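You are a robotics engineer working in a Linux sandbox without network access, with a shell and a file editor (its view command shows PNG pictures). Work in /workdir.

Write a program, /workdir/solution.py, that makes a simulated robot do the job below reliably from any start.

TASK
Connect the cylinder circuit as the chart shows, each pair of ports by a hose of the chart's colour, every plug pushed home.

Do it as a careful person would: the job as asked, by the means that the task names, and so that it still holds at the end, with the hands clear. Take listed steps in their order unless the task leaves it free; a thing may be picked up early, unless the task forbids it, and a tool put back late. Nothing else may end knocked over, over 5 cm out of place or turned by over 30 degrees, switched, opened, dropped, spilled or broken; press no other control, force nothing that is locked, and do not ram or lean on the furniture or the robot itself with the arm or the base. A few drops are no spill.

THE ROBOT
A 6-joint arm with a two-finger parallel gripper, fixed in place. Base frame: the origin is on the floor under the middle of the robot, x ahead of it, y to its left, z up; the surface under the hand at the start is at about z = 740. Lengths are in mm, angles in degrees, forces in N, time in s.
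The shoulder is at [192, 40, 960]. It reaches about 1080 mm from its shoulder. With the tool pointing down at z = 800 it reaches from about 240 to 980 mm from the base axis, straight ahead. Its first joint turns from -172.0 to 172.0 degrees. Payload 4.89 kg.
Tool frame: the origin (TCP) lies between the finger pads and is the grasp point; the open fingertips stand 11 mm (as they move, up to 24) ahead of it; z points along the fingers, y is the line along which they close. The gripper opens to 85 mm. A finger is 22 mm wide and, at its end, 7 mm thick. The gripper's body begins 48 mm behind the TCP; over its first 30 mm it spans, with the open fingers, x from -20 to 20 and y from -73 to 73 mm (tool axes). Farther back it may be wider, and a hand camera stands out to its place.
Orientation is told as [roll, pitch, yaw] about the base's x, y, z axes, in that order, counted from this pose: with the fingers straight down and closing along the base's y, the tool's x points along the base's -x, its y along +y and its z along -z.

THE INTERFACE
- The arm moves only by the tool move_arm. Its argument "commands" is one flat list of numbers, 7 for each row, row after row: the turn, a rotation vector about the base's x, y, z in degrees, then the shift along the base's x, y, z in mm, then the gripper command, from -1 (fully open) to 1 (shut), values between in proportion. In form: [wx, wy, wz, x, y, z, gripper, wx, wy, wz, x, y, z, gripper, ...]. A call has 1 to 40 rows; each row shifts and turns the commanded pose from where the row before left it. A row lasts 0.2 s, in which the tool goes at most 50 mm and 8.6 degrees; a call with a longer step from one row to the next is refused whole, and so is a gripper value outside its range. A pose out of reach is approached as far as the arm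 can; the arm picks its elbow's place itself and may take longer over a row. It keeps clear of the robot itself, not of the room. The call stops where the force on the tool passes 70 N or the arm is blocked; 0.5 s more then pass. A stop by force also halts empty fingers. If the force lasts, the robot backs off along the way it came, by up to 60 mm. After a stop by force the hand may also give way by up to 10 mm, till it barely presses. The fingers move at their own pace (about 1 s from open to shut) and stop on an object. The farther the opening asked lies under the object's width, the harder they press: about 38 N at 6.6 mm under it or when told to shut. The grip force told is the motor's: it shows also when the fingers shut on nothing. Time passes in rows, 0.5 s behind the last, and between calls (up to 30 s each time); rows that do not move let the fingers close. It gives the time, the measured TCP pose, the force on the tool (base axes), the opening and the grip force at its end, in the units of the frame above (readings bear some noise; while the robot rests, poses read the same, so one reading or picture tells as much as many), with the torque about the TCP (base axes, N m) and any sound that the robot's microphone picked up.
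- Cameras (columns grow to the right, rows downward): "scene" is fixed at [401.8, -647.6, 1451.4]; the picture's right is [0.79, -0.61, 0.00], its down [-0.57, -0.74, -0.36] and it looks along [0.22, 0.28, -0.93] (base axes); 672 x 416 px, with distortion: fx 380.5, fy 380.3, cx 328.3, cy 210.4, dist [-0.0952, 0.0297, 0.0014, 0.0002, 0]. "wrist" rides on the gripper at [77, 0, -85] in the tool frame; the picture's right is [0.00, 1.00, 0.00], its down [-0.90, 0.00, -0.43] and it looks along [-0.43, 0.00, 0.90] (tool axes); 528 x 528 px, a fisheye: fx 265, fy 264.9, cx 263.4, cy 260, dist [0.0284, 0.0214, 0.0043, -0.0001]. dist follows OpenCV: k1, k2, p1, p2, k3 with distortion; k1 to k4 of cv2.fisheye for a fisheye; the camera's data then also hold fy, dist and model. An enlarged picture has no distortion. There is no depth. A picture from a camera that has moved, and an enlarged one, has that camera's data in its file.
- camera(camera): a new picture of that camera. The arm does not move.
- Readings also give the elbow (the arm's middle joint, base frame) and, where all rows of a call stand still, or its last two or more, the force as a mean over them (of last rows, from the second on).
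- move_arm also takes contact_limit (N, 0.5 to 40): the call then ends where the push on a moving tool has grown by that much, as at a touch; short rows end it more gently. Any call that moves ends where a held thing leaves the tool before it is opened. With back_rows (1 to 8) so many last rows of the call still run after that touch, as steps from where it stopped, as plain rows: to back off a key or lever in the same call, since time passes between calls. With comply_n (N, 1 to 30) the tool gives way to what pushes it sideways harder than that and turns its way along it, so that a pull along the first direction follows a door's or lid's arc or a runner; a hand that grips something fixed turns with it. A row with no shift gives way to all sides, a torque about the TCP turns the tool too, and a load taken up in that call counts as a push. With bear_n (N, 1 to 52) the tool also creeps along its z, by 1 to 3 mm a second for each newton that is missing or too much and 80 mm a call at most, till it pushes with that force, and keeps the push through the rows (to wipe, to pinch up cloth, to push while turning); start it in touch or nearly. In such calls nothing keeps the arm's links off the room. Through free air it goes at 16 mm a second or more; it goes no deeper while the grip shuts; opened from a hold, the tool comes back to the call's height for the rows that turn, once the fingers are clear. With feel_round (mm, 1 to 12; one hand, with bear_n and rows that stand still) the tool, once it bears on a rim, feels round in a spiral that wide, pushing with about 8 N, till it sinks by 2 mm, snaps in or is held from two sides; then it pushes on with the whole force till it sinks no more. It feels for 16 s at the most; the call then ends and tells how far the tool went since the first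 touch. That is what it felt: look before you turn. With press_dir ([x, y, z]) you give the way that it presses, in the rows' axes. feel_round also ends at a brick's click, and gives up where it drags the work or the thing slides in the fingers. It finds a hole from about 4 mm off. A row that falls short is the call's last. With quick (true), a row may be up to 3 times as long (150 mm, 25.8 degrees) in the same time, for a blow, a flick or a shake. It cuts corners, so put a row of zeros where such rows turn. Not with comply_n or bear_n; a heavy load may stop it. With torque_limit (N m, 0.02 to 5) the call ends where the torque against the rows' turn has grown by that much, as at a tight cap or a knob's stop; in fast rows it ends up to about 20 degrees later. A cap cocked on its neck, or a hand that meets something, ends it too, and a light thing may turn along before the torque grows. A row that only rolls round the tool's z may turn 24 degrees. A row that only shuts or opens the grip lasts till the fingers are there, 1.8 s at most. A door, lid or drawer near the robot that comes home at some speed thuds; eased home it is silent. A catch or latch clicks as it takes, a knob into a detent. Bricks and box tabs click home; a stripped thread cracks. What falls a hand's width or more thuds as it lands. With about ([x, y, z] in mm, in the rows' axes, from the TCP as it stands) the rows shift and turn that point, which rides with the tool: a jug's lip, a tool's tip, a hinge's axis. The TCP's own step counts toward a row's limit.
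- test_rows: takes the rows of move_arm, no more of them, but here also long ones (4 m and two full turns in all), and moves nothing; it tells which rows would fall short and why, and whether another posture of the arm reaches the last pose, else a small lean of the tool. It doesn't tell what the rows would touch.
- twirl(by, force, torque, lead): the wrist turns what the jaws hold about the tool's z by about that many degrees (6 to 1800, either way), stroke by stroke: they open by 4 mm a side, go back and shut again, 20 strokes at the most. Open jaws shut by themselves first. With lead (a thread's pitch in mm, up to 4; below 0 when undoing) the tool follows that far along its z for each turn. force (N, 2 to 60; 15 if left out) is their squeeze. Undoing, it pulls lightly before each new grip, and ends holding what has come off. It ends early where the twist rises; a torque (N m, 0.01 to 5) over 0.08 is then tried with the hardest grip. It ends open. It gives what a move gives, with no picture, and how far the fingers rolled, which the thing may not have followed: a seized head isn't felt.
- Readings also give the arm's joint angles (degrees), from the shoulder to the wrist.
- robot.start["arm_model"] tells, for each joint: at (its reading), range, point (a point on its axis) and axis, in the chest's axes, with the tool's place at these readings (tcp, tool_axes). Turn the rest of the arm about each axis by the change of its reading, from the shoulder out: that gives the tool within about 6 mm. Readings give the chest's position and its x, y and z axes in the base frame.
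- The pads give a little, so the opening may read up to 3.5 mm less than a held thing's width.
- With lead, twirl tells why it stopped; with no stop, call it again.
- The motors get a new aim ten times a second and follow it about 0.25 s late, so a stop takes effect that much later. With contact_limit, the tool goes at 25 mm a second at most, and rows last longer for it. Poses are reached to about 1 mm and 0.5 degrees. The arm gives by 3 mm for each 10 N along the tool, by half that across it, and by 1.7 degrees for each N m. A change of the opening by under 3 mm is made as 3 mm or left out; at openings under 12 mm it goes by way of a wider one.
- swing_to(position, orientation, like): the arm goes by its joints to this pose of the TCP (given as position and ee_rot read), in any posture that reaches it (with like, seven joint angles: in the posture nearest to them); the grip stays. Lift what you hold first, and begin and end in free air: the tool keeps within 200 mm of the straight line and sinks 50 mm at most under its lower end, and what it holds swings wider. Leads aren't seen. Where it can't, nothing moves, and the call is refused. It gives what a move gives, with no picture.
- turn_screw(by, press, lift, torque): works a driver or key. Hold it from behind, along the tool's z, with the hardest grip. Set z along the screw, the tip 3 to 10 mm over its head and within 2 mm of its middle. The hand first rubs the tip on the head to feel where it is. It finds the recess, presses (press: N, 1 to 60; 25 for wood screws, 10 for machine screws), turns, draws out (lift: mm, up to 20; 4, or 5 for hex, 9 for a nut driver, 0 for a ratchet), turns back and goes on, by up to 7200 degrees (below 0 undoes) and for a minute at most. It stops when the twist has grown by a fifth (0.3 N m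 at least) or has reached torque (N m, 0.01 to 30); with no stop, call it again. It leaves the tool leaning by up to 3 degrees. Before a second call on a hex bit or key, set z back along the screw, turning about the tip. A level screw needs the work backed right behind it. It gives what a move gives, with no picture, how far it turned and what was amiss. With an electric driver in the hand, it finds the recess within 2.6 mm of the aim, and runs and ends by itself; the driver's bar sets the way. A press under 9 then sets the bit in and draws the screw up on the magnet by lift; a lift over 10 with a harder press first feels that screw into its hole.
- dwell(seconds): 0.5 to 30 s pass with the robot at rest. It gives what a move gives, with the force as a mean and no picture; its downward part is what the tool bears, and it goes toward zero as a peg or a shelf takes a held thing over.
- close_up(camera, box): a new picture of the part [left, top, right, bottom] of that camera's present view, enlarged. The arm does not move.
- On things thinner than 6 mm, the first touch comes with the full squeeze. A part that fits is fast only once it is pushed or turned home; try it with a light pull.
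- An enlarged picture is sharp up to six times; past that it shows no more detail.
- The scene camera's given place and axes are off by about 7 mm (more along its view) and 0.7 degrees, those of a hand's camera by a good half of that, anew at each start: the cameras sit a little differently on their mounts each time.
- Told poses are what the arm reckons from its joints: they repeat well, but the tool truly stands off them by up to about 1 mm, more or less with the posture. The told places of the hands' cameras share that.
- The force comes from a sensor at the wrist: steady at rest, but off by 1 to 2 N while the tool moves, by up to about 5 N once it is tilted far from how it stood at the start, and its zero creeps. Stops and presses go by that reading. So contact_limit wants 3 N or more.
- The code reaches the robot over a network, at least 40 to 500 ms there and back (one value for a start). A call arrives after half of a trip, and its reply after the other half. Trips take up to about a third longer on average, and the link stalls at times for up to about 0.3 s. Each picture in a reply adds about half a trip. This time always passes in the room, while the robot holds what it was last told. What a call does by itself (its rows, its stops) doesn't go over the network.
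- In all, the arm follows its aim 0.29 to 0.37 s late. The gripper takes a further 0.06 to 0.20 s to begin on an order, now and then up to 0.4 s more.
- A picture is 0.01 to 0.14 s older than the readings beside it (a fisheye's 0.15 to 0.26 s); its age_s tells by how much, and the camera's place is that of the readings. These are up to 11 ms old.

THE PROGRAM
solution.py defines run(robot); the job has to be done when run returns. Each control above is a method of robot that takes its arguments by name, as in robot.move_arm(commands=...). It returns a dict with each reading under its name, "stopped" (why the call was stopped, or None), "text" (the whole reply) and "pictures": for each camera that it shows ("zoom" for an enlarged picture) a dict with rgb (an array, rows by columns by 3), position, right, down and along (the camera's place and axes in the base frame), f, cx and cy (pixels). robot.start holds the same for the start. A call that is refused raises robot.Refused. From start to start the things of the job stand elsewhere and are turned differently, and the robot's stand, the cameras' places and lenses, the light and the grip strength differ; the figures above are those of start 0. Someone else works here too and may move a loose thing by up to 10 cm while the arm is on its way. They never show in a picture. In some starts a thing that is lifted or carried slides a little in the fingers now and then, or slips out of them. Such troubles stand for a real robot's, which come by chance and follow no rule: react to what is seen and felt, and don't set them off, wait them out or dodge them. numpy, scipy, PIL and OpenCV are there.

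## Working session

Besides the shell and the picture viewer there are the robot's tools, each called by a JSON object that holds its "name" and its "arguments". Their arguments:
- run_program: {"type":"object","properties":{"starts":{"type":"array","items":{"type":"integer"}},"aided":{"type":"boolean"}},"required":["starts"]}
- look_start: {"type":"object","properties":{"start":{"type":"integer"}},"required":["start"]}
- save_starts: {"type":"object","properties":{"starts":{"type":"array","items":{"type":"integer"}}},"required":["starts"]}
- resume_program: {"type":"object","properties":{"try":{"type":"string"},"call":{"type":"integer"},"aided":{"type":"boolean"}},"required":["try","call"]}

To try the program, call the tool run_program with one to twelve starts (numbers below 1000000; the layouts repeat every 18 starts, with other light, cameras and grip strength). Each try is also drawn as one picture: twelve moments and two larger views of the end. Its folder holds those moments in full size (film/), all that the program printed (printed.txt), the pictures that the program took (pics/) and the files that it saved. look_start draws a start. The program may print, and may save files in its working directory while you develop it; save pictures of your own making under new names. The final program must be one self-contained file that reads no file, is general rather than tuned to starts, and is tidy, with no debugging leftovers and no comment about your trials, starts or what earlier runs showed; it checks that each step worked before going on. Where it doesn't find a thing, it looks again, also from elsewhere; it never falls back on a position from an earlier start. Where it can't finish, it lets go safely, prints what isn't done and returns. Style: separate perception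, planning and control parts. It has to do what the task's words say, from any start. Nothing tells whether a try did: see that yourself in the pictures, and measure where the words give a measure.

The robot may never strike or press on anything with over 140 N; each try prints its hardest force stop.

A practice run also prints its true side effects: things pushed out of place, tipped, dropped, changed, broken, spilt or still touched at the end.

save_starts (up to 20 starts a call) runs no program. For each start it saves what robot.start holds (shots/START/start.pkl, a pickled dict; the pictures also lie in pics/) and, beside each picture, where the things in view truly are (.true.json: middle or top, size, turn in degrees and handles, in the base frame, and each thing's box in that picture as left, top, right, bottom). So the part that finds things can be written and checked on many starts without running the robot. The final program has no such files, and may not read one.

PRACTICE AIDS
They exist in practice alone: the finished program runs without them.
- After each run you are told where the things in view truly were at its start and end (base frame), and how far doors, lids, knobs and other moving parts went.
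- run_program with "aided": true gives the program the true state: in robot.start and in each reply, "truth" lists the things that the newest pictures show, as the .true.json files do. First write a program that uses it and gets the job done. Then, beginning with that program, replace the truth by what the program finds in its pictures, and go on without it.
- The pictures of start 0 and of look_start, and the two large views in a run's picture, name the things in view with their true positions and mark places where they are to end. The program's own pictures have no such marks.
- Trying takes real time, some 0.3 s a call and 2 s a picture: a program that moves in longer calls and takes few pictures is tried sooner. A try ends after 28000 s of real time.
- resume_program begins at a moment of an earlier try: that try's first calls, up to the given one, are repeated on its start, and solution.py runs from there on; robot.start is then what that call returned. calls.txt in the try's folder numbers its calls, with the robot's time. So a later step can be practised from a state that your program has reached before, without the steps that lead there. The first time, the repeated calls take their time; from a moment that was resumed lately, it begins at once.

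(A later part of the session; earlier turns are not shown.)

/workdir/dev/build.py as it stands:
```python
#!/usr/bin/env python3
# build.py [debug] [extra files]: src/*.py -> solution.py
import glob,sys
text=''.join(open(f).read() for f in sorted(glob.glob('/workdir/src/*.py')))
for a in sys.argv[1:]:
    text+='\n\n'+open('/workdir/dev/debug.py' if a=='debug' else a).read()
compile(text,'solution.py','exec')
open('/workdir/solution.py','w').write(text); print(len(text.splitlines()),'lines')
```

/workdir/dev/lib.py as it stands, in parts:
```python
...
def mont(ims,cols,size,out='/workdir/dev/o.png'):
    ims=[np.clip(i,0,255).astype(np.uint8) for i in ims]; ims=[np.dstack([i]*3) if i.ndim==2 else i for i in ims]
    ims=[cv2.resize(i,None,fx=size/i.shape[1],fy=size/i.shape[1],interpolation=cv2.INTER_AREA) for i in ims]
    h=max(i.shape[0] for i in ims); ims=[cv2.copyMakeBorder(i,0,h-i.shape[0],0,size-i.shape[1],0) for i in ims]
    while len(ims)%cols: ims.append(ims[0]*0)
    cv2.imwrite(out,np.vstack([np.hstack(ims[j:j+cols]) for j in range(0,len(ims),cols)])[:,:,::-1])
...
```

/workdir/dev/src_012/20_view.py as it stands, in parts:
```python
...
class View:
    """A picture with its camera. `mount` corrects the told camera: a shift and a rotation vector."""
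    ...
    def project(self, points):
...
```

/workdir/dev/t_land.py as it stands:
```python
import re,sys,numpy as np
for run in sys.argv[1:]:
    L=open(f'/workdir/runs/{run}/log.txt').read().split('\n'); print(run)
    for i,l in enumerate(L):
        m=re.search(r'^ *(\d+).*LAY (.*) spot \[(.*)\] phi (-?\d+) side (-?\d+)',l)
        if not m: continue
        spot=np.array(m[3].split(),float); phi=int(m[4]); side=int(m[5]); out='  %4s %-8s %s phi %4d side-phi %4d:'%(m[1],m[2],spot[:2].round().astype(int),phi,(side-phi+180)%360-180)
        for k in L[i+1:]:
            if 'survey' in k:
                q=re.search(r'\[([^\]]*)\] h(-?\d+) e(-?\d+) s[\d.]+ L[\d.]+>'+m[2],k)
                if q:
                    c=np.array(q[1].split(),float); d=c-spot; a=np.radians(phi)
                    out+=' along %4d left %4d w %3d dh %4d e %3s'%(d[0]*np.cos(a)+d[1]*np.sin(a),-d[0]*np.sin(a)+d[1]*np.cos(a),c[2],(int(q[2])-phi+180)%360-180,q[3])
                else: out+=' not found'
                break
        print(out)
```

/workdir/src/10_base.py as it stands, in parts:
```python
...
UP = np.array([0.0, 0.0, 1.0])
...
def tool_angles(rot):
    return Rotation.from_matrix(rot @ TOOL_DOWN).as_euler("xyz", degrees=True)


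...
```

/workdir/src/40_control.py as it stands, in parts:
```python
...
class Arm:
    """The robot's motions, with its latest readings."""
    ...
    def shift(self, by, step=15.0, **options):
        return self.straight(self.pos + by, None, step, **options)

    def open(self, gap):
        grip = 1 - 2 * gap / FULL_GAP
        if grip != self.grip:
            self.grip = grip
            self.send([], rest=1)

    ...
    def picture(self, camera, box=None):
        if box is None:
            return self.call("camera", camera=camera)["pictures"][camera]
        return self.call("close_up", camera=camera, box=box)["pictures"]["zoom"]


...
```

```bash
cd /workdir && python3 dev/t_land.py $(ls runs | grep -E '^01[23]') | grep LAY -v | grep -v '^01' | sed -E 's/^ +[0-9]+ //' | sort -k1,2 | awk '{$1=$1};1' | sed 's/side-phi/s-p/; s/along/a/; s/left/l/' | head -170
```

```text
A [-325 188] phi 165 s-p -179: a -6 l -7 w -41 dh 11 e 2
A [-332 148] phi 175 s-p 141: a 0 l -15 w -42 dh -10 e 5
A [-332 148] phi 175 s-p 161: a -11 l -8 w -42 dh 16 e -2
A [-332 149] phi 175 s-p 141: a -1 l -14 w -42 dh -12 e 0
A [-332 151] phi 174 s-p 141: a -5 l -33 w -42 dh 25 e 1
A [-332 151] phi 174 s-p 141: a -17 l -34 w -41 dh -12 e 0
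B [241 51] phi -24 s-p -140: a 1 l 34 w -42 dh -19 e -2
B [252 178] phi 14 s-p 160: a -164 l 56 w -41 dh 43 e 7
B [257 114] phi -4 s-p 159: a 2 l -15 w -42 dh -25 e -4
B [257 114] phi -4 s-p 179: a 18 l -24 w -42 dh -28 e 0
B [285 71] phi -15 s-p 179: a 1 l 28 w -42 dh 22 e -2
B [285 188] phi 15 s-p -179: a 2 l -37 w -41 dh -21 e -3
B [286 72] phi -14 s-p 159: a -78 l 2 w -39 dh -13 e -13
B [286 73] phi -14 s-p 179: not found
B [286 187] phi 14 s-p 160: a -170 l -1 w -15 dh 1 e -64
B [292 109] phi -5 s-p -120: a 3 l 47 w -42 dh 19 e 7
B [292 109] phi -5 s-p -160: a 6 l 51 w -41 dh 20 e 2
B [292 110] phi -4 s-p -100: a -85 l 12 w -40 dh -17 e -14
B [292 110] phi -5 s-p -100: a -80 l -13 w -39 dh -16 e -10
B [292 110] phi -5 s-p -100: a -109 l 45 w -39 dh -2 e -14
B [292 110] phi -5 s-p -120: a -65 l 11 w -42 dh -34 e -4
B [292 111] phi -4 s-p -120: a -167 l 46 w -39 dh -26 e 15
B [292 111] phi -4 s-p -120: not found
B [292 111] phi -4 s-p -120: not found
B [292 111] phi -4 s-p -160: a -10 l 8 w -41 dh 12 e 2
B [292 111] phi -4 s-p -160: a -36 l -25 w -41 dh -37 e -6
B [292 111] phi -4 s-p -160: a -45 l -2 w -40 dh -30 e -8
B [292 111] phi -4 s-p -160: not found
B [292 112] phi -4 s-p 159: not found
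B [292 112] phi -4 s-p -100: a -76 l 25 w -42 dh -26 e -5
B [292 112] phi -4 s-p -120: a -46 l 15 w -40 dh -24 e -9
B [292 148] phi 4 s-p -99: a -183 l 31 w -39 dh -28 e 14
B [292 148] phi 4 s-p -119: a -75 l 12 w -42 dh -32 e -3
B [292 148] phi 4 s-p -119: a -159 l 34 w -40 dh 154 e -3
B [292 149] phi 4 s-p -119: a -78 l 16 w -41 dh -31 e -6
B [292 150] phi 5 s-p 160: a -86 l 18 w -41 dh -5 e -2
P1 [-270 -73] phi 175 s-p -179: a -14 l 9 w -38 dh 37 e -23
P1 [-270 -74] phi 175 s-p -179: a -22 l -9 w -39 dh -26 e -7
P2 [-217 -151] phi -164 s-p 179: a -14 l 19 w -38 dh 23 e -24
P2 [-224 -112] phi -174 s-p 120: a -27 l -12 w -32 dh 36 e -43
P2 [-224 -113] phi -174 s-p 120: a -26 l 4 w -31 dh 40 e -41
P3 [270 -71] phi 5 s-p -159: a -27 l -1 w -37 dh -30 e -18
P3 [270 -72] phi 5 s-p -179: a -22 l -7 w -38 dh -33 e -18
green 1 [-298 123] phi 135 s-p 101: a -74 l 18 w -38 dh 50 e -6
green 1 [-342 59] phi 155 s-p 121: a -49 l -37 w -41 dh 16 e -2
green 1 [-342 60] phi 155 s-p 101: a -85 l -21 w -39 dh 35 e 6
green 1 [-342 60] phi 155 s-p 101: a -88 l -25 w -40 dh 35 e 7
green 1 [-355 23] phi 165 s-p 141: a -19 l -38 w -40 dh 17 e -3
green 1 [-355 24] phi 164 s-p 101: a -120 l -44 w -37 dh 58 e -22
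green 1 [-356 22] phi 165 s-p 101: a -68 l -29 w -38 dh 31 e -12
green 1 [-362 -16] phi 175 s-p 101: a -80 l -26 w -40 dh 32 e 0
green 1 [-362 -16] phi 175 s-p 141: a -36 l -9 w -41 dh 25 e -1
green 1 [-362 -53] phi -175 s-p 140: a -48 l -7 w -41 dh 30 e -2
green 1 [-362 -54] phi -175 s-p 140: a -19 l -44 w -40 dh 17 e -2
green 1 [-362 -54] phi -175 s-p 140: a -44 l -7 w -41 dh 30 e -5
green 1 [-362 -54] phi -175 s-p 140: a -48 l -5 w -41 dh 31 e -4
green 1 [-362 -54] phi -175 s-p 140: a -48 l -6 w -40 dh 31 e -4
green 1 [-362 -54] phi -175 s-p 140: a -50 l -16 w -40 dh 28 e -1
green 1 [-362 -54] phi -175 s-p 140: a -71 l -16 w -41 dh 35 e -2
green 1 [-362 -55] phi -174 s-p 140: a -4 l -10 w -40 dh -9 e 13
green 1 [-362 -55] phi -174 s-p 140: a -77 l -15 w -40 dh 35 e -1
green 1 [-362 -56] phi -174 s-p 140: a -47 l -6 w -40 dh 28 e -3
green 1 [-362 -56] phi -174 s-p 140: a -79 l 54 w -41 dh 52 e -2
green 2 [-297 172] phi 135 s-p 121: a -67 l -7 w -38 dh 30 e -21
green 2 [-298 172] phi 135 s-p 121: a -81 l -15 w -39 dh 34 e -8
green 2 [-323 141] phi 145 s-p 101: a -127 l -21 w -36 dh 36 e -21
green 2 [-341 -83] phi -154 s-p 100: a -154 l -11 w -37 dh 23 e -4
green 2 [-342 -82] phi -154 s-p 100: a -76 l -43 w -40 dh 4 e 4
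green 2 [-342 -82] phi -154 s-p -161: a -40 l 0 w -40 dh -37 e 2
green 2 [-342 -82] phi -155 s-p 100: a -152 l -5 w -38 dh 28 e -8
green 2 [-342 -83] phi -154 s-p 120: a -77 l -35 w -41 dh 16 e 0
green 2 [-342 108] phi 155 s-p 121: a -61 l -37 w -40 dh 17 e -1
green 2 [-355 -46] phi -164 s-p 100: not found
green 2 [-355 -46] phi -164 s-p 140: not found
green 2 [-356 -44] phi -165 s-p 120: a -67 l -34 w -41 dh 17 e 0
green 2 [-356 -44] phi -165 s-p 120: a -72 l -36 w -40 dh 16 e 2
green 2 [-362 -6] phi -175 s-p 120: a -62 l -36 w -41 dh 17 e 4
green 2 [-362 -6] phi -175 s-p 120: a -69 l -17 w -41 dh 33 e 2
green 2 [-362 -6] phi -175 s-p 120: a -89 l -34 w -41 dh 35 e 1
green 2 [-362 -6] phi -175 s-p 140: a -49 l -10 w -40 dh 28 e -1
green 2 [-362 -7] phi -174 s-p 120: a -52 l 1 w -39 dh 32 e -10
green 2 [-362 -7] phi -174 s-p 120: a -61 l -15 w -40 dh 29 e 3
green 2 [-362 -7] phi -174 s-p -141: a -144 l 39 w -35 dh -39 e -18
green 2 [-362 -8] phi -174 s-p -141: a -53 l 13 w -40 dh -35 e 0
red 1 [298 123] phi 44 s-p -99: a -69 l 10 w -38 dh -35 e -14
red 1 [298 124] phi 44 s-p -99: a -112 l 5 w -38 dh -52 e -18
red 1 [355 -94] phi -15 s-p -120: a -63 l 17 w -41 dh -31 e 0
red 1 [356 -92] phi -14 s-p -120: a -54 l 16 w -40 dh -26 e -2
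red 1 [356 -92] phi -14 s-p -120: a -57 l 18 w -41 dh -29 e -2
red 1 [362 -15] phi 5 s-p -99: a -80 l 30 w -40 dh -30 e -5
red 1 [362 -16] phi 4 s-p -119: a -50 l -28 w -41 dh -41 e -2
red 1 [362 -17] phi 4 s-p -139: a -67 l -16 w -41 dh -41 e -2
red 1 [362 -53] phi -4 s-p -140: a -24 l 35 w -40 dh -19 e -4
red 1 [362 -53] phi -4 s-p -140: a -48 l 4 w -41 dh -32 e 0
red 1 [362 -53] phi -4 s-p -140: a -61 l -18 w -41 dh -43 e 0
red 1 [362 -54] phi -4 s-p -120: a -56 l 15 w -40 dh -28 e -1
red 1 [362 -54] phi -4 s-p -140: a -27 l 35 w -41 dh -19 e 0
red 1 [362 -54] phi -4 s-p -140: a -52 l 4 w -41 dh -32 e -2
red 1 [362 -54] phi -4 s-p -140: a -52 l 9 w -41 dh -31 e -2
red 1 [362 -54] phi -4 s-p -140: a -52 l 9 w -41 dh -32 e -2
red 1 [362 -54] phi -4 s-p -140: a -53 l 7 w -40 dh -31 e -2
red 1 [362 -55] phi -5 s-p -100: a -65 l -17 w -41 dh -40 e -1
red 1 [362 -55] phi -5 s-p -140: a -49 l 5 w -41 dh -28 e -1
red 1 [362 -55] phi -5 s-p -140: a -58 l -5 w -41 dh -37 e 0
red 2 [310 -67] phi -24 s-p 159: not found
red 2 [322 142] phi 35 s-p -119: a -39 l 2 w -41 dh -30 e 1
red 2 [355 72] phi 15 s-p -119: a -146 l 14 w -37 dh -31 e -24
red 2 [355 -45] phi -14 s-p 159: a -130 l -26 w -37 dh 93 e 20
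red 2 [356 70] phi 14 s-p -119: a -138 l 44 w -37 dh -10 e -17
red 2 [362 -6] phi -4 s-p 139: not found
red 2 [362 -6] phi -4 s-p -120: a -156 l 0 w -37 dh -44 e -15
red 2 [362 -6] phi -4 s-p -140: a -44 l 4 w -40 dh -31 e 0
red 2 [362 -7] phi -5 s-p 139: a -42 l -9 w -39 dh 28 e 3
red 2 [362 -7] phi -5 s-p -120: a -158 l -1 w -39 dh -51 e -13
red 2 [362 -8] phi -5 s-p -120: a -155 l 13 w -37 dh -32 e -17
red 2 [362 33] phi 5 s-p -119: a -68 l 16 w -41 dh -33 e 4
red 2 [362 33] phi 5 s-p -139: a -40 l 3 w -41 dh -29 e 1
red 2 [362 34] phi 5 s-p -119: a -149 l 36 w -36 dh -22 e -2
valve 1 [-203 96] phi 154 s-p -140: a -27 l 48 w -35 dh -32 e -30
valve 1 [-21 224] phi 95 s-p 161: a -14 l -3 w -38 dh -30 e -14
valve 1 [-21 224] phi 95 s-p 161: a -19 l -10 w -38 dh -35 e -23
valve 1 [-224 18] phi 175 s-p 121: a -24 l -10 w -31 dh 29 e -16
valve 1 [-224 19] phi 175 s-p 121: a -17 l -40 w -35 dh 25 e -32
valve 1 [-224 20] phi 175 s-p 121: a -16 l -41 w -35 dh 25 e -31
valve 1 [203 96] phi 25 s-p -159: a -6 l -13 w -35 dh -33 e -27
valve 1 [204 94] phi 24 s-p -159: a 4 l 7 w -38 dh 9 e -20
valve 1 [204 94] phi 24 s-p -159: a -1 l 2 w -34 dh -26 e -27
valve 1 [204 94] phi 24 s-p -159: a -20 l 26 w -26 dh -26 e -15
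valve 1 [204 94] phi 24 s-p -159: a -26 l 0 w -26 dh -32 e -18
valve 1 [204 95] phi 24 s-p -159: a -21 l 27 w -27 dh -23 e -7
valve 1 [204 95] phi 24 s-p -159: a -26 l 9 w -26 dh -25 e -16
valve 1 [204 95] phi 24 s-p -159: a -33 l 0 w -25 dh -21 e -24
valve 1 [204 95] phi 25 s-p -159: a 0 l -2 w -37 dh 18 e -25
valve 1 [204 95] phi 25 s-p -159: a 2 l 13 w -33 dh -27 e -34
valve 1 [204 95] phi 25 s-p -159: a 4 l -6 w -27 dh -23 e -56
valve 1 [204 95] phi 25 s-p -159: a 6 l 11 w -39 dh 12 e -20
valve 1 [204 96] phi 25 s-p -159: a 8 l 13 w -39 dh 12 e -22
valve 1 [204 96] phi 25 s-p -159: a -71 l 17 w -29 dh -27 e 0
valve 1 [204 96] phi 25 s-p -159: a -74 l 11 w -28 dh 94 e 2
valve 1 [204 96] phi 25 s-p -159: not found
valve 12 [226 176] phi 45 s-p -139: a -39 l 69 w -40 dh 24 e -9
valve 12 [228 174] phi 44 s-p -139: a -69 l -43 w -37 dh -55 e -21
valve 12 [257 0] phi -4 s-p 159: a -35 l -1 w -36 dh 28 e -26
valve 12 [271 112] phi 25 s-p -99: a -46 l 22 w -38 dh -21 e -7
valve 12 [272 110] phi 24 s-p -99: a -48 l 17 w -38 dh -21 e -6
valve 12 [272 111] phi 24 s-p -99: a -93 l 22 w -29 dh -32 e 4
valve 12 [272 111] phi 25 s-p -99: a -68 l 22 w -33 dh -23 e -31
valve 12 [272 111] phi 25 s-p -99: a -69 l 6 w -37 dh -43 e -23
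valve 12 [272 111] phi 25 s-p -99: not found
valve 12 [272 112] phi 25 s-p -99: a -81 l 5 w -31 dh -23 e -38
valve 12 [285 74] phi 15 s-p 140: not found
valve 12 [285 -43] phi -15 s-p 139: a -39 l 1 w -38 dh 40 e -19
valve 14 [-292 -2] phi -175 s-p 140: a -47 l -9 w -40 dh 33 e 0
valve 2 [155 234] phi 55 s-p -139: a -4 l 41 w -42 dh 27 e -1
valve 4 [-185 209] phi 134 s-p -179: a -19 l 16 w -42 dh 28 e 4
valve 4 [-185 210] phi 134 s-p -179: a -13 l 16 w -41 dh 24 e -1
valve 4 [-185 210] phi 134 s-p -179: a -29 l -8 w -40 dh -32 e -15
valve 4 [-186 208] phi 135 s-p -179: a -19 l -5 w -41 dh -27 e -16
valve 4 [-229 146] phi 154 s-p 161: a 1 l -33 w -41 dh -30 e -15
valve 4 [-229 146] phi 154 s-p 161: a -53 l -6 w -29 dh -18 e 4
valve 4 [-230 144] phi 155 s-p 161: a -4 l -23 w -40 dh -31 e -19
valve 4 [-230 144] phi 155 s-p 161: a -5 l 1 w -40 dh -7 e 11
valve 4 [-230 144] phi 155 s-p 161: a -8 l 0 w -41 dh -17 e -12
valve 4 [-230 144] phi 155 s-p 161: a -10 l 0 w -41 dh -18 e -11
valve 4 [-230 144] phi 155 s-p 161: a -18 l -2 w -41 dh 33 e -3
valve 4 [-230 145] phi 155 s-p 161: a -5 l -14 w -41 dh -30 e -14
valve 4 [-230 145] phi 155 s-p 161: a -6 l -17 w -40 dh -30 e -16
valve 4 [-230 145] phi 155 s-p 161: a -18 l 4 w -41 dh 35 e -10
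valve 4 [-230 146] phi 154 s-p 161: a -10 l 6 w -40 dh -15 e -14
valve 4 [-243 108] phi 165 s-p -179: a -15 l 7 w -42 dh 40 e -3
```

```bash
cd /workdir && dev/ov 013_start24; cat dev/x_tug.py; grep -n "red 2" runs/013_start24/log.txt | head -3 | cut -c1-120
```

```text
== 013_start24
<v4-A>; <v2-B>; 101 !black hose is not where it was; 139 !black hose is not where it was; 185 !in-way; 199 TUG; 206 put; <P2-v1>; <green 2-v14>; <red 2-v12>; 426 TUG; 434 put; 448 TUG; 456 put; 472 TUG; 481 put; 498 TUG; 505 put; 548 !no-end; 555 !no-end; <P1-green 1>; <P3-red 1>; <red 2-v12>; 709 TUG; 716 !arm was held up; 721 LAY ANEW; 728 pop; 732 !arm was held up; 777 !no-grip; 801 !arm was held up; 849 TUG; 856 !arm was held up; 874 TUG; 876 !in-way; 900 thud; 901 !plug slipped out; 943 !plug is not where it was; 957 TUG; 964 !arm was held up; 982 TUG; 989 put; 1005 TUG; 1012 put; 1061 !arm was held up; 1084 put; 1087 END cpu 352 missing [('red 2', 'v12', 'yellow')]; 
# stress: at the first go, some hoses may only be taken by the tube
_g=Planner.grasps
def _grasps(p,plug,holds,clutter,daring):
    j=D.job
    if not holds[0][0].by_hose and j.steps[D.link]==1 and (j.links.index(D.link)+int(j.arm.robot.start['position'][0]*10))%3==0: return []
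    return _g(p,plug,holds,clutter,daring)
Planner.grasps=_grasps
157: 413 1043 ===== ('red 2', 'valve 12', 'yellow')
265: 696 1787 ===== ('red 2', 'valve 12', 'yellow')
296: 798 2058   LAY red 2 spot [362.2  -6.5 -38.2] phi -4 side 135 rows 125 top 568
```

```bash
cd /workdir && dev/ov $(ls runs | grep -E '^012') $(ls runs | grep -E '^013' | grep -v 24) | sed -E "s/(<[^>]*>; )+(<[^>]*>; )/\2/g; s/missing \[\]//"
```

```text
== 012_start0
<v4-A>; 51 put; 104 put; <P3-red 1>; 555 END cpu 121 ; 
== 012_start12
<v2-B>; 125 thud, thud; <P3-red 1>; 529 END cpu 110 ; 
== 012_start14
<v4-A>; 50 put; <v2-B>; 162 !no-end; 170 !no-end; 177 !no-end; 178 LAY ANEW; 185 pop; 206 !no-end; 214 !no-end; <P2-v1>; 257 !no-grip; 275 !in-way; 294 !in-way; 297 LAY ANEW; 304 pop; <green 2-v14>; 403 !bad-gap; <v2-B>; 652 !no-end; 653 LAY ANEW; 660 pop; 700 !no-end; 707 !no-end; 714 !no-end; 715 LAY ANEW; 722 pop; 758 put; 802 END cpu 182 ; 
== 012_start17
<v2-B>; 133 !no-end; 141 !no-end; 148 !no-end; 149 LAY ANEW; 156 pop; 156 !plug slipped out; 198 put; <red 2-v12>; 385 put; 405 !bad-gap; 431 put; <v2-B>; 699 END cpu 150 ; 
== 012_start2
<P3-red 1>; 514 END cpu 110 ; 
== 012_start3
<P3-red 1>; 497 END cpu 112 ; 
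== 012_start4
<green 2-v14>; 269 SHED; 272 SHED; 274 pop; 276 thud; 281  [] LOST ['P2']; <P2-v1>; 297 !no-grip; 309 !no-grip; 320 !no-grip; 321 LAY ANEW; 328 pop; 348 !no-end; <P2-v1>; 625 END cpu 142 ; 
== 012_start5
<P3-red 1>; 513 END cpu 108 ; 
== 012_start8
<green 2-v14>; 279 !in-way; <P3-red 1>; 464 !no-grip; 475 !no-grip; 493 !in-way; 564 END cpu 127 ; 
== 012_start9
<P3-red 1>; 505 END cpu 109 ; 
== 013_start19
<v4-A>; 42 TUG; 49 put; <green 2-v14>; 279 TUG; 286 put; <P3-red 1>; 504 TUG; 511 put; 588 END cpu 146 ; 
== 013_start22
<v2-B>; 109 TUG; 116 put; <red 2-v12>; 334 TUG; 342 put; <P3-red 1>; 547 END cpu 141 ; 
== 013_start25
<v2-B>; 141 TUG; 148 !arm was held up; 174 put; 194 !bad-gap; 197 LAY ANEW; 204 pop; <P2-v1>; 267 TUG; 274 put; <P1-green 1>; 490 TUG; 497 put; <P3-red 1>; 634 END cpu 160 ; 
== 013_start28
<v4-A>; 42 TUG; 49 put; <v2-B>; 171 TUG; 178 !arm was held up; 196 TUG; 203 !arm was held up; 229 !there is no way to carry the plug; 234 LAY ANEW; 241 pop; 269 TUG; 276 put; 285 !no-end; <P2-v1>; 347 SHED; 350 SHED; 353 SHED; <green 2-v14>; 373 !yellow hose is not where it was; 375 SHED; 378 SHED; 381 SHED; <P2-v1>; 513 RESEAT P2; 520 pop; 539 RESEAT v1; 546 pop; <P3-red 1>; 711 TUG; 718 put; <v2-B>; 842 put; 845 LAY ANEW; 852 pop; 879 TUG; 886 !arm was held up; 897 !no-end; 904 !no-end; 905 LAY ANEW; 912 pop; 944 !bad-gap; 960 TUG; 967 !arm was held up; 1008 END cpu 238 ; 
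== 013_start29
<v2-B>; 110 TUG; 117 put; <red 2-v12>; 342 TUG; 350 put; <P3-red 1>; 562 END cpu 143 ; 
== 013_start30
<v4-A>; 40 !no-grip; <green 2-v14>; 258 TUG; 266 put; <P3-red 1>; 493 TUG; 500 put; 574 END cpu 143 ; 
== 013_start31
<v4-A>; 50 put; <P2-v1>; 210 TUG; 217 put; 242 put; <green 2-v14>; 341 !in-way; 358 !in-way; 366 !yellow hose is not where it was; 411 TUG; 419 put; <P1-green 1>; 598 TUG; 605 put; <P3-red 1>; 759 END cpu 192 ; 
== 013_start32
<v4-A>; 50 put; <v2-B>; 133 TUG; 140 put; <green 2-v14>; 319 !no-end; 337 !bad-gap; <red 2-v12>; 391 TUG; 400 put; <P3-red 1>; 606 END cpu 156 ; 
== 013_start33
<v4-A>; 42 TUG; 49 put; <v2-B>; 163 TUG; 170 !arm was held up; 188 TUG; 195 put; 211 TUG; 218 !arm was held up; 223 LAY ANEW; 230 pop; <P2-v1>; 333 put; 349 TUG; 356 put; 372 TUG; 379 !arm was held up; 384 LAY ANEW; 391 pop; 424 !in-way; 448 put; <green 2-v14>; 464 TUG; 472 put; <P3-red 1>; 691 TUG; 699 put; <P2-v1>; 804 END cpu 204 ; 
== 013_start34
<v4-A>; 50 put; <P2-v1>; 200 TUG; 207 put; <green 2-v14>; 329 put; <P1-green 1>; 452 TUG; 459 put; <P3-red 1>; 611 END cpu 156 ; 
== 013_start35
<v2-B>; 109 TUG; 116 put; <green 2-v14>; 307 put; <red 2-v12>; 358 TUG; 366 put; <P3-red 1>; 586 END cpu 145 ; 
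```

```bash
cd /workdir && dev/lg 013_start33 100 156 150; echo; dev/lg 013_start28 335 385 150; cat dev/x_lay.py
```

```text
103 push A h 175 from [0 -1] 
118 review: unseen [] LOST []
118 loops 4-A n60 top56
118 ===== ('valve 2', 'B', 'black')
124 survey [321 85 -44] bla[255 100 -41] h145 e-6 s0.67 L0.86|bla[278 137 -41] h148 e1 s0.66 L0.86
131 fit 3 bla[255 99 -41] h148 e0 s0.62 L0.86 
131 take lean 40 back 0 gap 27 cost 0 rpy [-0 50 -166]
135 held 13 35 [-0 0 0]
136 LAY B spot [292 111 -38] phi -4 side -124 rows 73 top 382
141 push B h -124 from [1 0] 
156 survey [202 118 -20 ] bla[128 169 -39] h-30 e15 s0.52 L0.55>B

336 held 14 36 [-0 0 1]
340 push P2 h -165 from [-1 0] 
347 STOP  5 stopped in row 2 [-2.2, -1.3, -4]
347 SHED [-2 -1 -4]
350 STOP  5 stopped in row 3 [-0.8, -0.9, -3]
350 SHED [-0 -0 -3]
353 STOP  25 stopped in row 4 [-1.4, -1.8, -8]
353 SHED [-1 -1 -8]
356 STOP  12 stopped in row 1 [-0.9, -1.6, -5]
359 STOP  12 stopped in row 1 [-1.1, -0.8, -6]
362 STOP  12 stopped in row 1 [-1.3, -1.8, -6]
364 review: unseen ['P1', 'P3', 'green 1', 'green 2', 'red 1', 'red 2', 'valve 14', 'valve 12', 'valve 2'] LOST []
364 loops 4-A n62 top61| 2-B n70 top44|P2- 1 n75 top81
364 ===== ('green 2', 'valve 14', 'yellow')
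365 STOP  12 stopped in row 1 [-1.1, -1.6, -6]
368 STOP  12 stopped in row 1 [-1.1, -1.9, -7]
371 STOP  12 stopped in row 1 [-1.1, -1.9, -6]
373 survey [-321 -11 -41] 
373 SETBACK the yellow hose is not where it was
374 STOP  5 stopped in row 2 [-1.0, -1.8, -6]
375 STOP  5 stopped in row 1 [-0.2, -1.8, -6]
375 SHED [-0 -1 -6]
378 STOP  5 stopped in row 2 [-0.6, -0.5, -2]
378 SHED [-0 -0 -2]
381 STOP  25 stopped in row 3 [-1.1, -1.4, -8]
381 SHED [-1 -1 -8]
384 STOP  12 stopped in row 1 [-0.7, -1.3, -6]
_move=Hands.move
def _mv(h,pos,rot):
    if h.hold is None or len(pos)<45: return _move(h,pos,rot)
    b=D.job.terrain.board; n=len(pos)
    cuts=list(range(8,n-23,8))+list(range(n-23,n,4))+[n]; a=0
    for c in cuts:
        h.arm.follow(pos[a:c],rot[a:c],rest=2); a=c; peek(h,'row %d/%d'%(c,n),c>=n-23)
def peek(h,tag,pic=True):
    b=D.job.terrain.board; h.arm.picture('scene'); col=D.link[2]
    t=[x for x in D.truth if x['name']==col+' hose plug']
    if h.hold is not None: D.held=h.arm.point(h.hold.centre)
    t.sort(key=lambda x:np.linalg.norm(x['centre']-D.held))
    log('PEEK',tag,'held',loc(D.held).round(),'|'.join('%s t%s'%(loc(x['centre']).round(),x.get('tilt')) for x in t[1:2]))
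    if pic:
        v=View(h.arm.robot.start['pictures']['scene']); x,y=np.clip(v.project(D.held*(1,1,0)+880*UP),(100,100),(572,316))
        p=h.arm.picture('scene',[int(x-100),int(y-100),int(x+100),int(y+100)]); cv2.imwrite('x%04d.png'%D.calls,np.asarray(p['rgb'],np.uint8)[:,:,::-1])
Hands.move=_mv
def _run(j):
    j.arm.open(RELEASE_GAP); j.eyes.find_board(); j.links=working_order(j.eyes.find_chart()); j.take_stock([(-300,40)])
    for l in (j.links[1],j.links[3]):
        D.link=l; j.first_end(l,0); peek(j.hands,'released')
Job.run=_run
```

```bash
cd /workdir && cat dev/pics.py; ls runs/013_start28 runs/013_start28/film | head -30; ls runs/013_start28/pics | awk -F_ '$1>330 && $1<400' | grep png | tr '\n' ' '; sed -n 340,356p runs/013_start28/calls.txt | cut -c1-200
```

```text
# pics.py run size cols call call ... : recorded views (gamma lifted), surveys drawn in
exec(open('/workdir/dev/lib.py').read())
Rr=rec(sys.argv[1]); size,cols=int(sys.argv[2]),int(sys.argv[3]); ims=[]
for a in sys.argv[4:]:
    lo,hi=(int(x) for x in (a.split('-')*2)[:2]) if '-' in a else (int(a),int(a))
    for i,r in enumerate(Rr):
        if r['tag']=='view' and lo<=r['call']<=hi:
            v=rview(r); im=(255*(np.clip(v.rgb,0,255)/255)**.75).astype(np.uint8)
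            nx=[x for x in Rr[i+1:i+4] if x['tag']=='survey']
            if nx and r['radius']>100 and not os.environ.get('RAW'):
                for col,c,ax,sc,port,hose,par in nx[0]['plugs']:
                    for q in v.project(hose[::2]) if len(hose) else []: cv2.circle(im,tuple(np.clip(q,-999,999).astype(int)),1,(255,0,255) if par is not None else (255,128,0),-1)
                    if not port:
                        a_,b_=np.clip(v.project(c+np.outer([-13,26],ax)),-999,999).astype(int); cv2.arrowedLine(im,tuple(a_),tuple(b_),(0,255,0),1,tipLength=.2)
            cv2.putText(im,str(r['call']),(5,22),0,.8,(255,0,0),2); ims.append(im)
mont(ims,cols,size)
runs/013_start28:
calls.txt
film
film.png
log.txt
pics
printed.txt
rec.pkl
solution.py

runs/013_start28/film:
00_0s.png
01_54s.png
02_108s.png
03_236s.png
04_380s.png
05_603s.png
06_831s.png
07_1031s.png
08_1272s.png
09_1752s.png
10_2167s.png
11_2651s.png
331_zoom.png 335_zoom.png 337_zoom.png 339_zoom.png 341_zoom.png 343_zoom.png 347_zoom.png 353_zoom.png 358_zoom.png 359_zoom.png 369_zoom.png 371_zoom.png 373_zoom.png 375_zoom.png 377_zoom.png 382_zoom.png 387_zoom.png 389_zoom.png 390_zoom.png 340 904.0 s close_up
341 906.4 s move_arm
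342 909.5 s move_arm
343 911.8 s move_arm
344 912.7 s move_arm
345 914.4 s move_arm
346 917.2 s move_arm
347 918.8 s move_arm
348 920.0 s move_arm
349 922.3 s move_arm
350 924.7 s move_arm
351 925.9 s move_arm
352 926.8 s move_arm
353 929.2 s move_arm
354 930.3 s move_arm
355 931.2 s move_arm
356 933.0 s move_arm
```

```bash
cd /workdir && sed -n '/^ 340 /,/^ 347 /p' runs/013_start28/log.txt | cut -c1-140; cat > dev/x_peek.py <<'EOF'
def peek(arm,tag,at=None,half=45):
    v=View(arm.picture('scene')); x,y=np.clip(v.project(arm.pos if at is None else at),(half,half),(672-half,416-half))
    p=arm.picture('scene',[int(x-half),int(y-half),int(x+half),int(y+half)]); cv2.imwrite('x_%s.png'%tag,np.asarray(p['rgb'],np.uint8)[:,:,::-1])
    cv2.imwrite('w_%s.png'%tag,np.asarray(arm.picture('wrist')['rgb'],np.uint8)[:,:,::-1])
    print(tag,arm.pos.round(),tool_angles(arm.rot).round(),arm.force,arm.stopped and arm.stopped[:200])
def run(robot):
    arm=Arm(robot); arm.grip=1.0
    peek(arm,'0'); arm.open(24); peek(arm,'1')
    arm.shift(-45*arm.rot[:,2],contact_limit=5); peek(arm,'2')
    arm.shift(100*UP,contact_limit=5); peek(arm,'3')
EOF
python3 dev/build.py dev/x_peek.py
```

```text
 340  904   push P2 h -165 from [-1.  0.] ring-model [ 0.6 -0. ] TRUE-est [ 0.1 -0.4 -1.3] yaw -128.0 tilt 1
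 341  906       [0.3 0.3 6.9] [ 0.3 -0.5 -1.5] 14.0 
 342  910       [ 0.4  0.2 -4.4] [-0.1 -1.7  5. ] 13.6 
 343  912    HEARD snap
 343  912       [ -0.3   0.5 -13.6] [2.4 0.2 7.7] 13.6 
 344  913       [ -0.3   0.5 -13.7] [ 2.1 -1.4  4.2] 13.6 
 347  919    STOP move_arm 5 stopped in row 2: the force on the tool changed by as much as was asked; the commanded pos [-2.2, -1.3, -4.2]
2077 lines
```

{"name": "resume_program", "arguments": {"try": "013_start28", "call": 344}}

```text
start 28: the program ran to its end; ended at 920 s after 15 calls; force stops 0; side effects: hose blue is still touched; picture: runs/014_start28/film.png
truly, at the start (base frame, mm): blue hose middle [699.0, -19.0, 743.0]; blue hose plug middle [640.0, -99.0, 747.0], turned -17.0 degrees; blue hose plug middle [681.0, -116.0, 747.0], turned 156.0 degrees; yellow hose middle [784.0, -140.0, 743.0]; yellow hose plug middle [695.0, -184.0, 747.0], turned -49.0 degrees; yellow hose plug middle [723.0, -218.0, 747.0], turned 129.0 degrees; blue hose middle [847.0, -206.0, 743.0]; blue hose plug middle [756.0, -246.0, 747.0], turned -50.0 degrees; blue hose plug middle [782.0, -282.0, 747.0], turned 126.0 degrees; black hose middle [905.0, -284.0, 743.0]; black hose plug middle [810.0, -311.0, 747.0], turned -59.0 degrees; black hose plug middle [831.0, -350.0, 747.0], turned 117.0 degrees; blue hose middle [202.0, -586.0, 743.0]; blue hose plug middle [244.0, -496.0, 747.0], turned 136.0 degrees; blue hose plug middle [279.0, -523.0, 747.0], turned 142.0 degrees; yellow hose middle [303.0, -646.0, 743.0]
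truly, at the end (base frame, mm): blue hose middle [699.0, -19.0, 743.0]; yellow hose middle [784.0, -140.0, 743.0]; yellow hose plug middle [695.0, -184.0, 747.0], turned -49.0 degrees; yellow hose plug middle [723.0, -218.0, 747.0], turned 129.0 degrees; blue hose middle [538.0, -329.0, 876.0]; blue hose plug middle [476.0, -332.0, 799.0], turned -128.0 degrees; blue hose plug middle [540.0, -397.0, 799.0], turned -121.0 degrees; black hose middle [657.0, -381.0, 824.0]; black hose plug middle [708.0, -414.0, 799.0], turned 79.0 degrees; black hose plug middle [594.0, -415.0, 799.0], turned -166.0 degrees; blue hose middle [202.0, -586.0, 743.0]; blue hose plug middle [244.0, -496.0, 747.0], turned 136.0 degrees; blue hose plug middle [279.0, -523.0, 747.0], turned 142.0 degrees; yellow hose middle [303.0, -646.0, 743.0]; yellow hose plug middle [336.0, -552.0, 747.0], turned -31.0 degrees; yellow hose plug middle [373.0, -575.0, 747.0], turned 147.0 degrees
0 [ 484. -318.  817.] [   0.  -38. -120.] [-0.2  2.5  4.2] None
1 [ 484. -318.  817.] [   0.  -38. -120.] [-0.3  0.2 -1.7] None
2 [ 497. -294.  850.] [  -0.  -38. -120.] [-1.4 -1.1 -3.1] None
3 [ 496. -295.  862.] [  -1.  -38. -120.] [-1.8 -1.6 -4.4] stopped in row 2: the force on the tool changed by as much as was asked; the commanded pose now lies on the row's line, as far along as the tool got
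```

```bash
cd /workdir && python3 -c "
exec(open('dev/lib.py').read())
ims=[cv2.imread(f'runs/014_start28/{k}_{i}.png')[:,:,::-1] for k in 'xw' for i in (0,2,3)]
mont(ims,3,440)"; ls runs/014_start28
```

```text
calls.txt
film
film.png
pics
printed.txt
solution.py
w_0.png
w_1.png
w_2.png
w_3.png
x_0.png
x_1.png
x_2.png
x_3.png
```

View /workdir/dev/o.png

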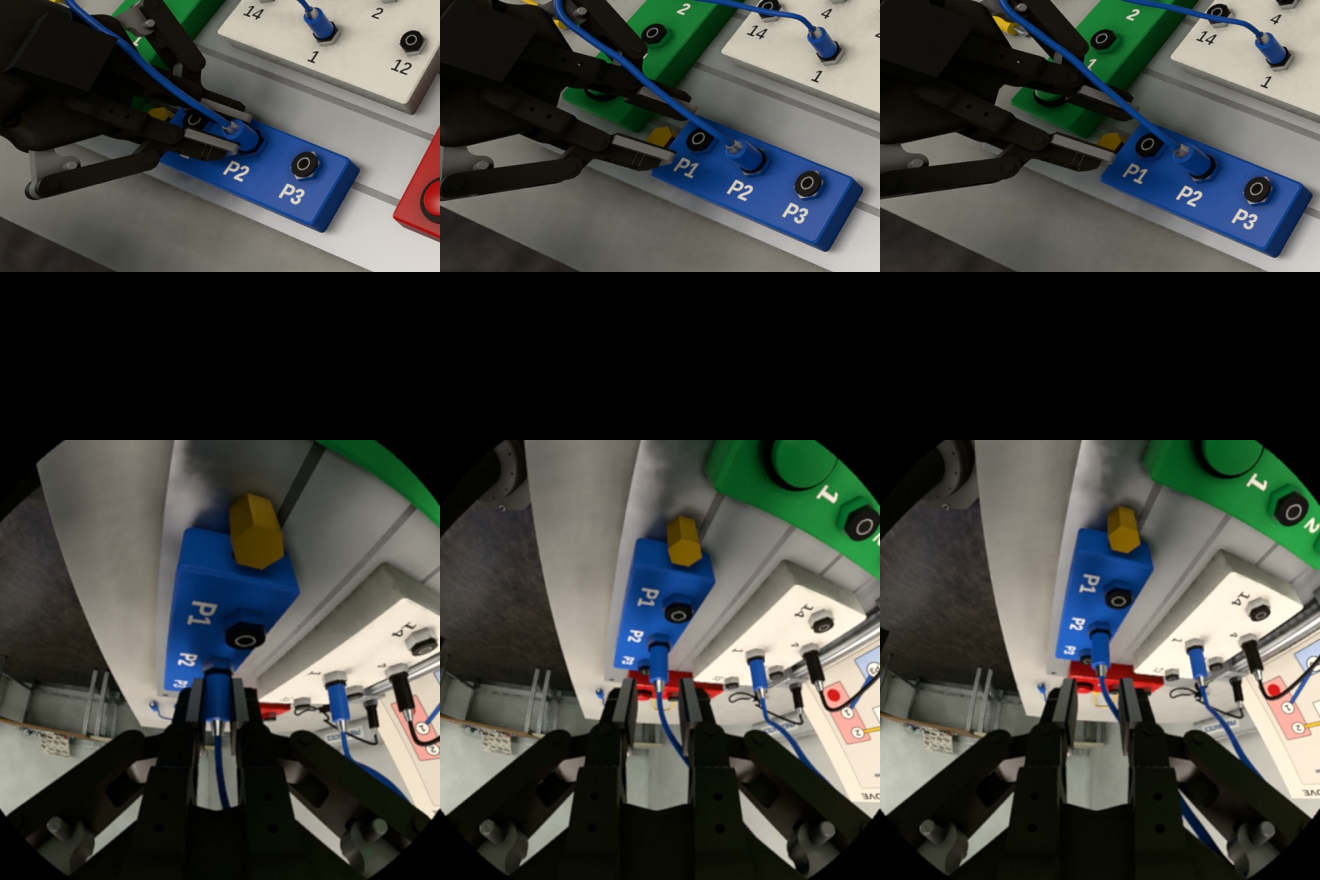

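```bash
cd /workdir && grep -E "^ 35[36] " runs/013_start28/log.txt | cut -c1-200; cat > dev/x_peek.py <<'EOF'
def peek(arm,tag,at=None,half=60):
    v=View(arm.picture('scene')); x,y=np.clip(v.project(arm.pos+40*UP if at is None else at),(half,half),(672-half,416-half))
    p=arm.picture('scene',[int(x-half),int(y-half),int(x+half),int(y+half)]); cv2.imwrite('x_%s.png'%tag,np.asarray(p['rgb'],np.uint8)[:,:,::-1])
    r=arm.robot.dwell(seconds=0.5)
    print(tag,arm.pos.round(),tool_angles(arm.rot).round(),r['wrist_force'],r['wrist_torque'],arm.stopped and arm.stopped[:60])
def run(robot):
    arm=Arm(robot); arm.grip=1.0
    arm.open(24); peek(arm,'0')
    arm.shift(-45*arm.rot[:,2],contact_limit=5); peek(arm,'1')
    arm.shift(100*UP,contact_limit=5); peek(arm,'2')
    y=arm.rot[:,1]*np.sign(arm.rot[:,1]@np.array([476-540,-332+397,0]))
    arm.shift(-25*UP,contact_limit=8); peek(arm,'3')
    arm.shift(70*y,contact_limit=5); peek(arm,'4')
    arm.shift(120*UP,contact_limit=5); peek(arm,'5')
EOF
python3 dev/build.py dev/x_peek.py
```

```text
 353  929    STOP move_arm 25 stopped in row 4: the force on the tool changed by as much as was asked; the commanded pos [-1.4, -1.8, -8.2]
 353  929 SHED [-1.4 -1.8 -8.2]
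 356  933    STOP move_arm 12 stopped in row 1: the force on the tool changed by as much as was asked; the commanded pos [-0.9, -1.6, -5.3]
2081 lines
```

{"name": "resume_program", "arguments": {"try": "013_start28", "call": 344}}

```text
start 28: the program ran to its end; ended at 938 s after 24 calls; force stops 0; side effects: none; picture: runs/015_start28/film.png
truly, at the start (base frame, mm): blue hose middle [699.0, -19.0, 743.0]; blue hose plug middle [640.0, -99.0, 747.0], turned -17.0 degrees; blue hose plug middle [681.0, -116.0, 747.0], turned 156.0 degrees; yellow hose middle [784.0, -140.0, 743.0]; yellow hose plug middle [695.0, -184.0, 747.0], turned -49.0 degrees; yellow hose plug middle [723.0, -218.0, 747.0], turned 129.0 degrees; blue hose middle [847.0, -206.0, 743.0]; blue hose plug middle [756.0, -246.0, 747.0], turned -50.0 degrees; blue hose plug middle [782.0, -282.0, 747.0], turned 126.0 degrees; black hose middle [905.0, -284.0, 743.0]; black hose plug middle [810.0, -311.0, 747.0], turned -59.0 degrees; black hose plug middle [831.0, -350.0, 747.0], turned 117.0 degrees; blue hose middle [202.0, -586.0, 743.0]; blue hose plug middle [244.0, -496.0, 747.0], turned 136.0 degrees; blue hose plug middle [279.0, -523.0, 747.0], turned 142.0 degrees; yellow hose middle [303.0, -646.0, 743.0]
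truly, at the end (base frame, mm): blue hose middle [699.0, -19.0, 743.0]; blue hose plug middle [640.0, -99.0, 747.0], turned -17.0 degrees; blue hose plug middle [681.0, -116.0, 747.0], turned 156.0 degrees; yellow hose middle [784.0, -140.0, 743.0]; yellow hose plug middle [695.0, -184.0, 747.0], turned -49.0 degrees; yellow hose plug middle [723.0, -218.0, 747.0], turned 129.0 degrees; blue hose middle [536.0, -331.0, 875.0]; blue hose plug middle [475.0, -332.0, 799.0], turned -128.0 degrees; blue hose plug middle [540.0, -397.0, 799.0], turned -121.0 degrees; black hose middle [657.0, -381.0, 824.0]; black hose plug middle [708.0, -414.0, 799.0], turned 79.0 degrees; black hose plug middle [594.0, -415.0, 799.0], turned -166.0 degrees; blue hose middle [202.0, -586.0, 743.0]; blue hose plug middle [244.0, -496.0, 747.0], turned 136.0 degrees; blue hose plug middle [279.0, -523.0, 747.0], turned 142.0 degrees; yellow hose middle [303.0, -646.0, 743.0]
0 [ 484. -318.  817.] [   0.  -38. -120.] [-0.2, 0.4, -1.5] [-0.15, 0.07, 0.07] None
1 [ 497. -294.  850.] [  -0.  -38. -120.] [-1.1, -0.5, -3.2] [-0.15, 0.07, 0.05] None
2 [ 496. -295.  862.] [  -1.  -38. -120.] [-3.1, -2.2, -5.0] [0.01, 0.05, -0.03] stopped in row 2: the force on the tool changed by as much a
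3 [ 497. -294.  838.] [   0.  -38. -120.] [-0.2, 0.5, -1.6] [-0.15, 0.08, 0.09] None
4 [ 437. -259.  838.] [   0.  -38. -120.] [0.1, 0.0, -2.4] [-0.15, 0.14, 0.03] None
5 [ 437. -258.  958.] [   0.  -38. -120.] [-0.3, 0.2, -2.3] [-0.18, 0.09, 0.05] None
```

```bash
cd /workdir && python3 -c "
exec(open('dev/lib.py').read())
ims=[cv2.imread(f'runs/015_start28/x_{i}.png')[:,:,::-1] for i in range(6)]
ims=[255*(i/255.)**.6 for i in ims]
mont(ims,3,400)"
```

```text
(no output)
```

View /workdir/dev/o.png

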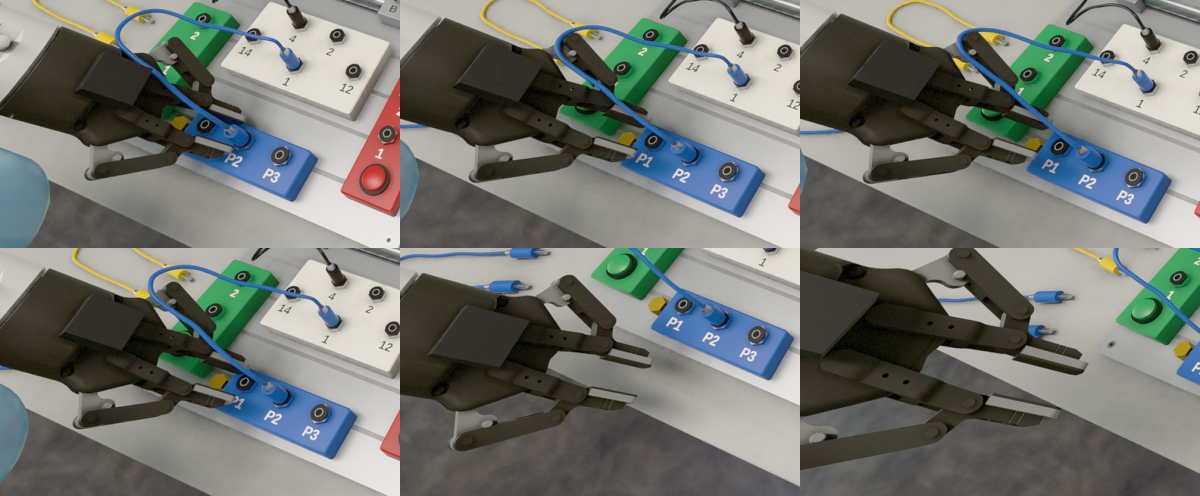

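```bash
cd /workdir && sed -n 135,152p runs/013_start33/calls.txt | tr '\n' ';'; grep -E "^ 1(3[5-9]|4[0-9]) " runs/013_start33/log.txt | cut -c1-130; cat > dev/x_peek.py <<'EOF'
def peek(arm,tag,at=None,half=70):
    v=View(arm.picture('scene')); x,y=np.clip(v.project(arm.pos+10*UP if at is None else at),(half,half),(672-half,416-half))
    p=arm.picture('scene',[int(x-half),int(y-half),int(x+half),int(y+half)]); cv2.imwrite('x_%s.png'%tag,np.asarray(p['rgb'],np.uint8)[:,:,::-1])
    cv2.imwrite('w_%s.png'%tag,np.asarray(arm.picture('wrist')['rgb'],np.uint8)[:,:,::-1])
def run(robot):
    arm=Arm(robot); arm.grip=1.0
    peek(arm,'0')
EOF
python3 dev/build.py dev/x_peek.py
```

```text
135 331.5 s move_arm;136 331.8 s close_up;137 341.4 s move_arm;138 347.2 s move_arm;139 352.7 s move_arm;140 352.9 s close_up;141 353.6 s close_up;142 356.2 s move_arm;143 359.4 s move_arm;144 361.9 s move_arm;145 363.4 s move_arm;146 364.8 s move_arm;147 365.9 s move_arm;148 367.6 s move_arm;149 370.5 s move_arm;150 377.4 s move_arm;151 380.0 s move_arm;152 380.2 s close_up; 135  332   held 13.9 35.8 [-0.6  0.   0.4]
 136  332   hold lean 40.1 dtip [0.2 0.5 0.3] s0.55
 136  332   LAY B spot [292.2 111.1 -38.2] phi -4 side -124 rows 73 top 382
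 140  353   hold lean 40.5 dtip [-0.1  0.3  0.1] s0.62
 141  353   push B h -124 from [1. 0.] ring-model [0.2 0.4] 
 142  356       [-0.1 -0.2  7.7] [0.9 2.  1.2] 13.9 
 143  359       [ 0.1  0.1 -4.4] [0.7 3.8 7.9] 13.9 
 144  362       [-0.2  0.3 -9.1] [ 4.1  2.2 17.7] 13.9 
 145  363       [-0.2  0.2 -9.5] [ 2.2  2.7 19.3] 13.9 
 146  365    HEARD snap
 146  365       [ -0.5   0.1 -13.4] [ 1.1  1.1 14.5] 13.9 
 147  366       [ -0.5   0.1 -13.4] [0.4 3.4 8.8] 13.9 
2074 lines
```

{"name": "resume_program", "arguments": {"try": "013_start33", "call": 140}}

```text
start 33: the program ran to its end; ended at 354 s after 3 calls; force stops 0; side effects: hose black a is still touched; picture: runs/016_start33/film.png
truly, at the start (base frame, mm): blue hose middle [779.0, 17.0, 743.0]; blue hose plug middle [697.0, -40.0, 747.0], turned -38.0 degrees; blue hose plug middle [730.0, -69.0, 747.0], turned 137.0 degrees; yellow hose middle [843.0, -103.0, 744.0]; yellow hose plug middle [747.0, -127.0, 747.0], turned -63.0 degrees; yellow hose plug middle [767.0, -166.0, 747.0], turned -63.0 degrees; blue hose middle [924.0, -78.0, 743.0]; blue hose plug middle [851.0, -146.0, 747.0], turned 147.0 degrees; blue hose plug middle [888.0, -171.0, 747.0], turned 145.0 degrees; black hose middle [964.0, -157.0, 743.0]; black hose plug middle [898.0, -231.0, 747.0], turned -27.0 degrees; black hose plug middle [936.0, -253.0, 747.0], turned 150.0 degrees; blue hose middle [312.0, -507.0, 743.0]; blue hose plug middle [357.0, -418.0, 747.0], turned 137.0 degrees; blue hose plug middle [391.0, -447.0, 747.0], turned 140.0 degrees; yellow hose middle [367.0, -553.0, 743.0]
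truly, at the end (base frame, mm): yellow hose middle [843.0, -103.0, 744.0]; blue hose middle [924.0, -78.0, 743.0]; blue hose plug middle [852.0, -146.0, 747.0], turned -33.0 degrees; blue hose plug middle [887.0, -171.0, 747.0], turned 146.0 degrees; black hose middle [727.0, -326.0, 806.0]; black hose plug middle [664.0, -344.0, 799.0], turned 169.0 degrees; black hose plug middle [779.0, -343.0, 799.0], turned 115.0 degrees; blue hose middle [312.0, -507.0, 743.0]; blue hose plug middle [357.0, -418.0, 747.0], turned 137.0 degrees; blue hose plug middle [391.0, -447.0, 747.0], turned 140.0 degrees; yellow hose middle [367.0, -553.0, 743.0]; yellow hose plug middle [418.0, -467.0, 747.0], turned -43.0 degrees; yellow hose plug middle [450.0, -498.0, 747.0], turned 136.0 degrees; black hose middle [693.0, -536.0, 847.0]; black hose plug middle [654.0, -468.0, 849.0], turned -81.0 degrees; black hose plug middle [642.0, -540.0, 751.0], turned -91.0 degrees
```

```bash
cd /workdir && python3 -c "
exec(open('dev/lib.py').read())
ims=[cv2.imread(f'runs/016_start33/{k}_0.png')[:,:,::-1] for k in 'xw']
ims=[255*(i/255.)**.6 for i in ims]
mont(ims,2,520)"
```

```text
(no output)
```

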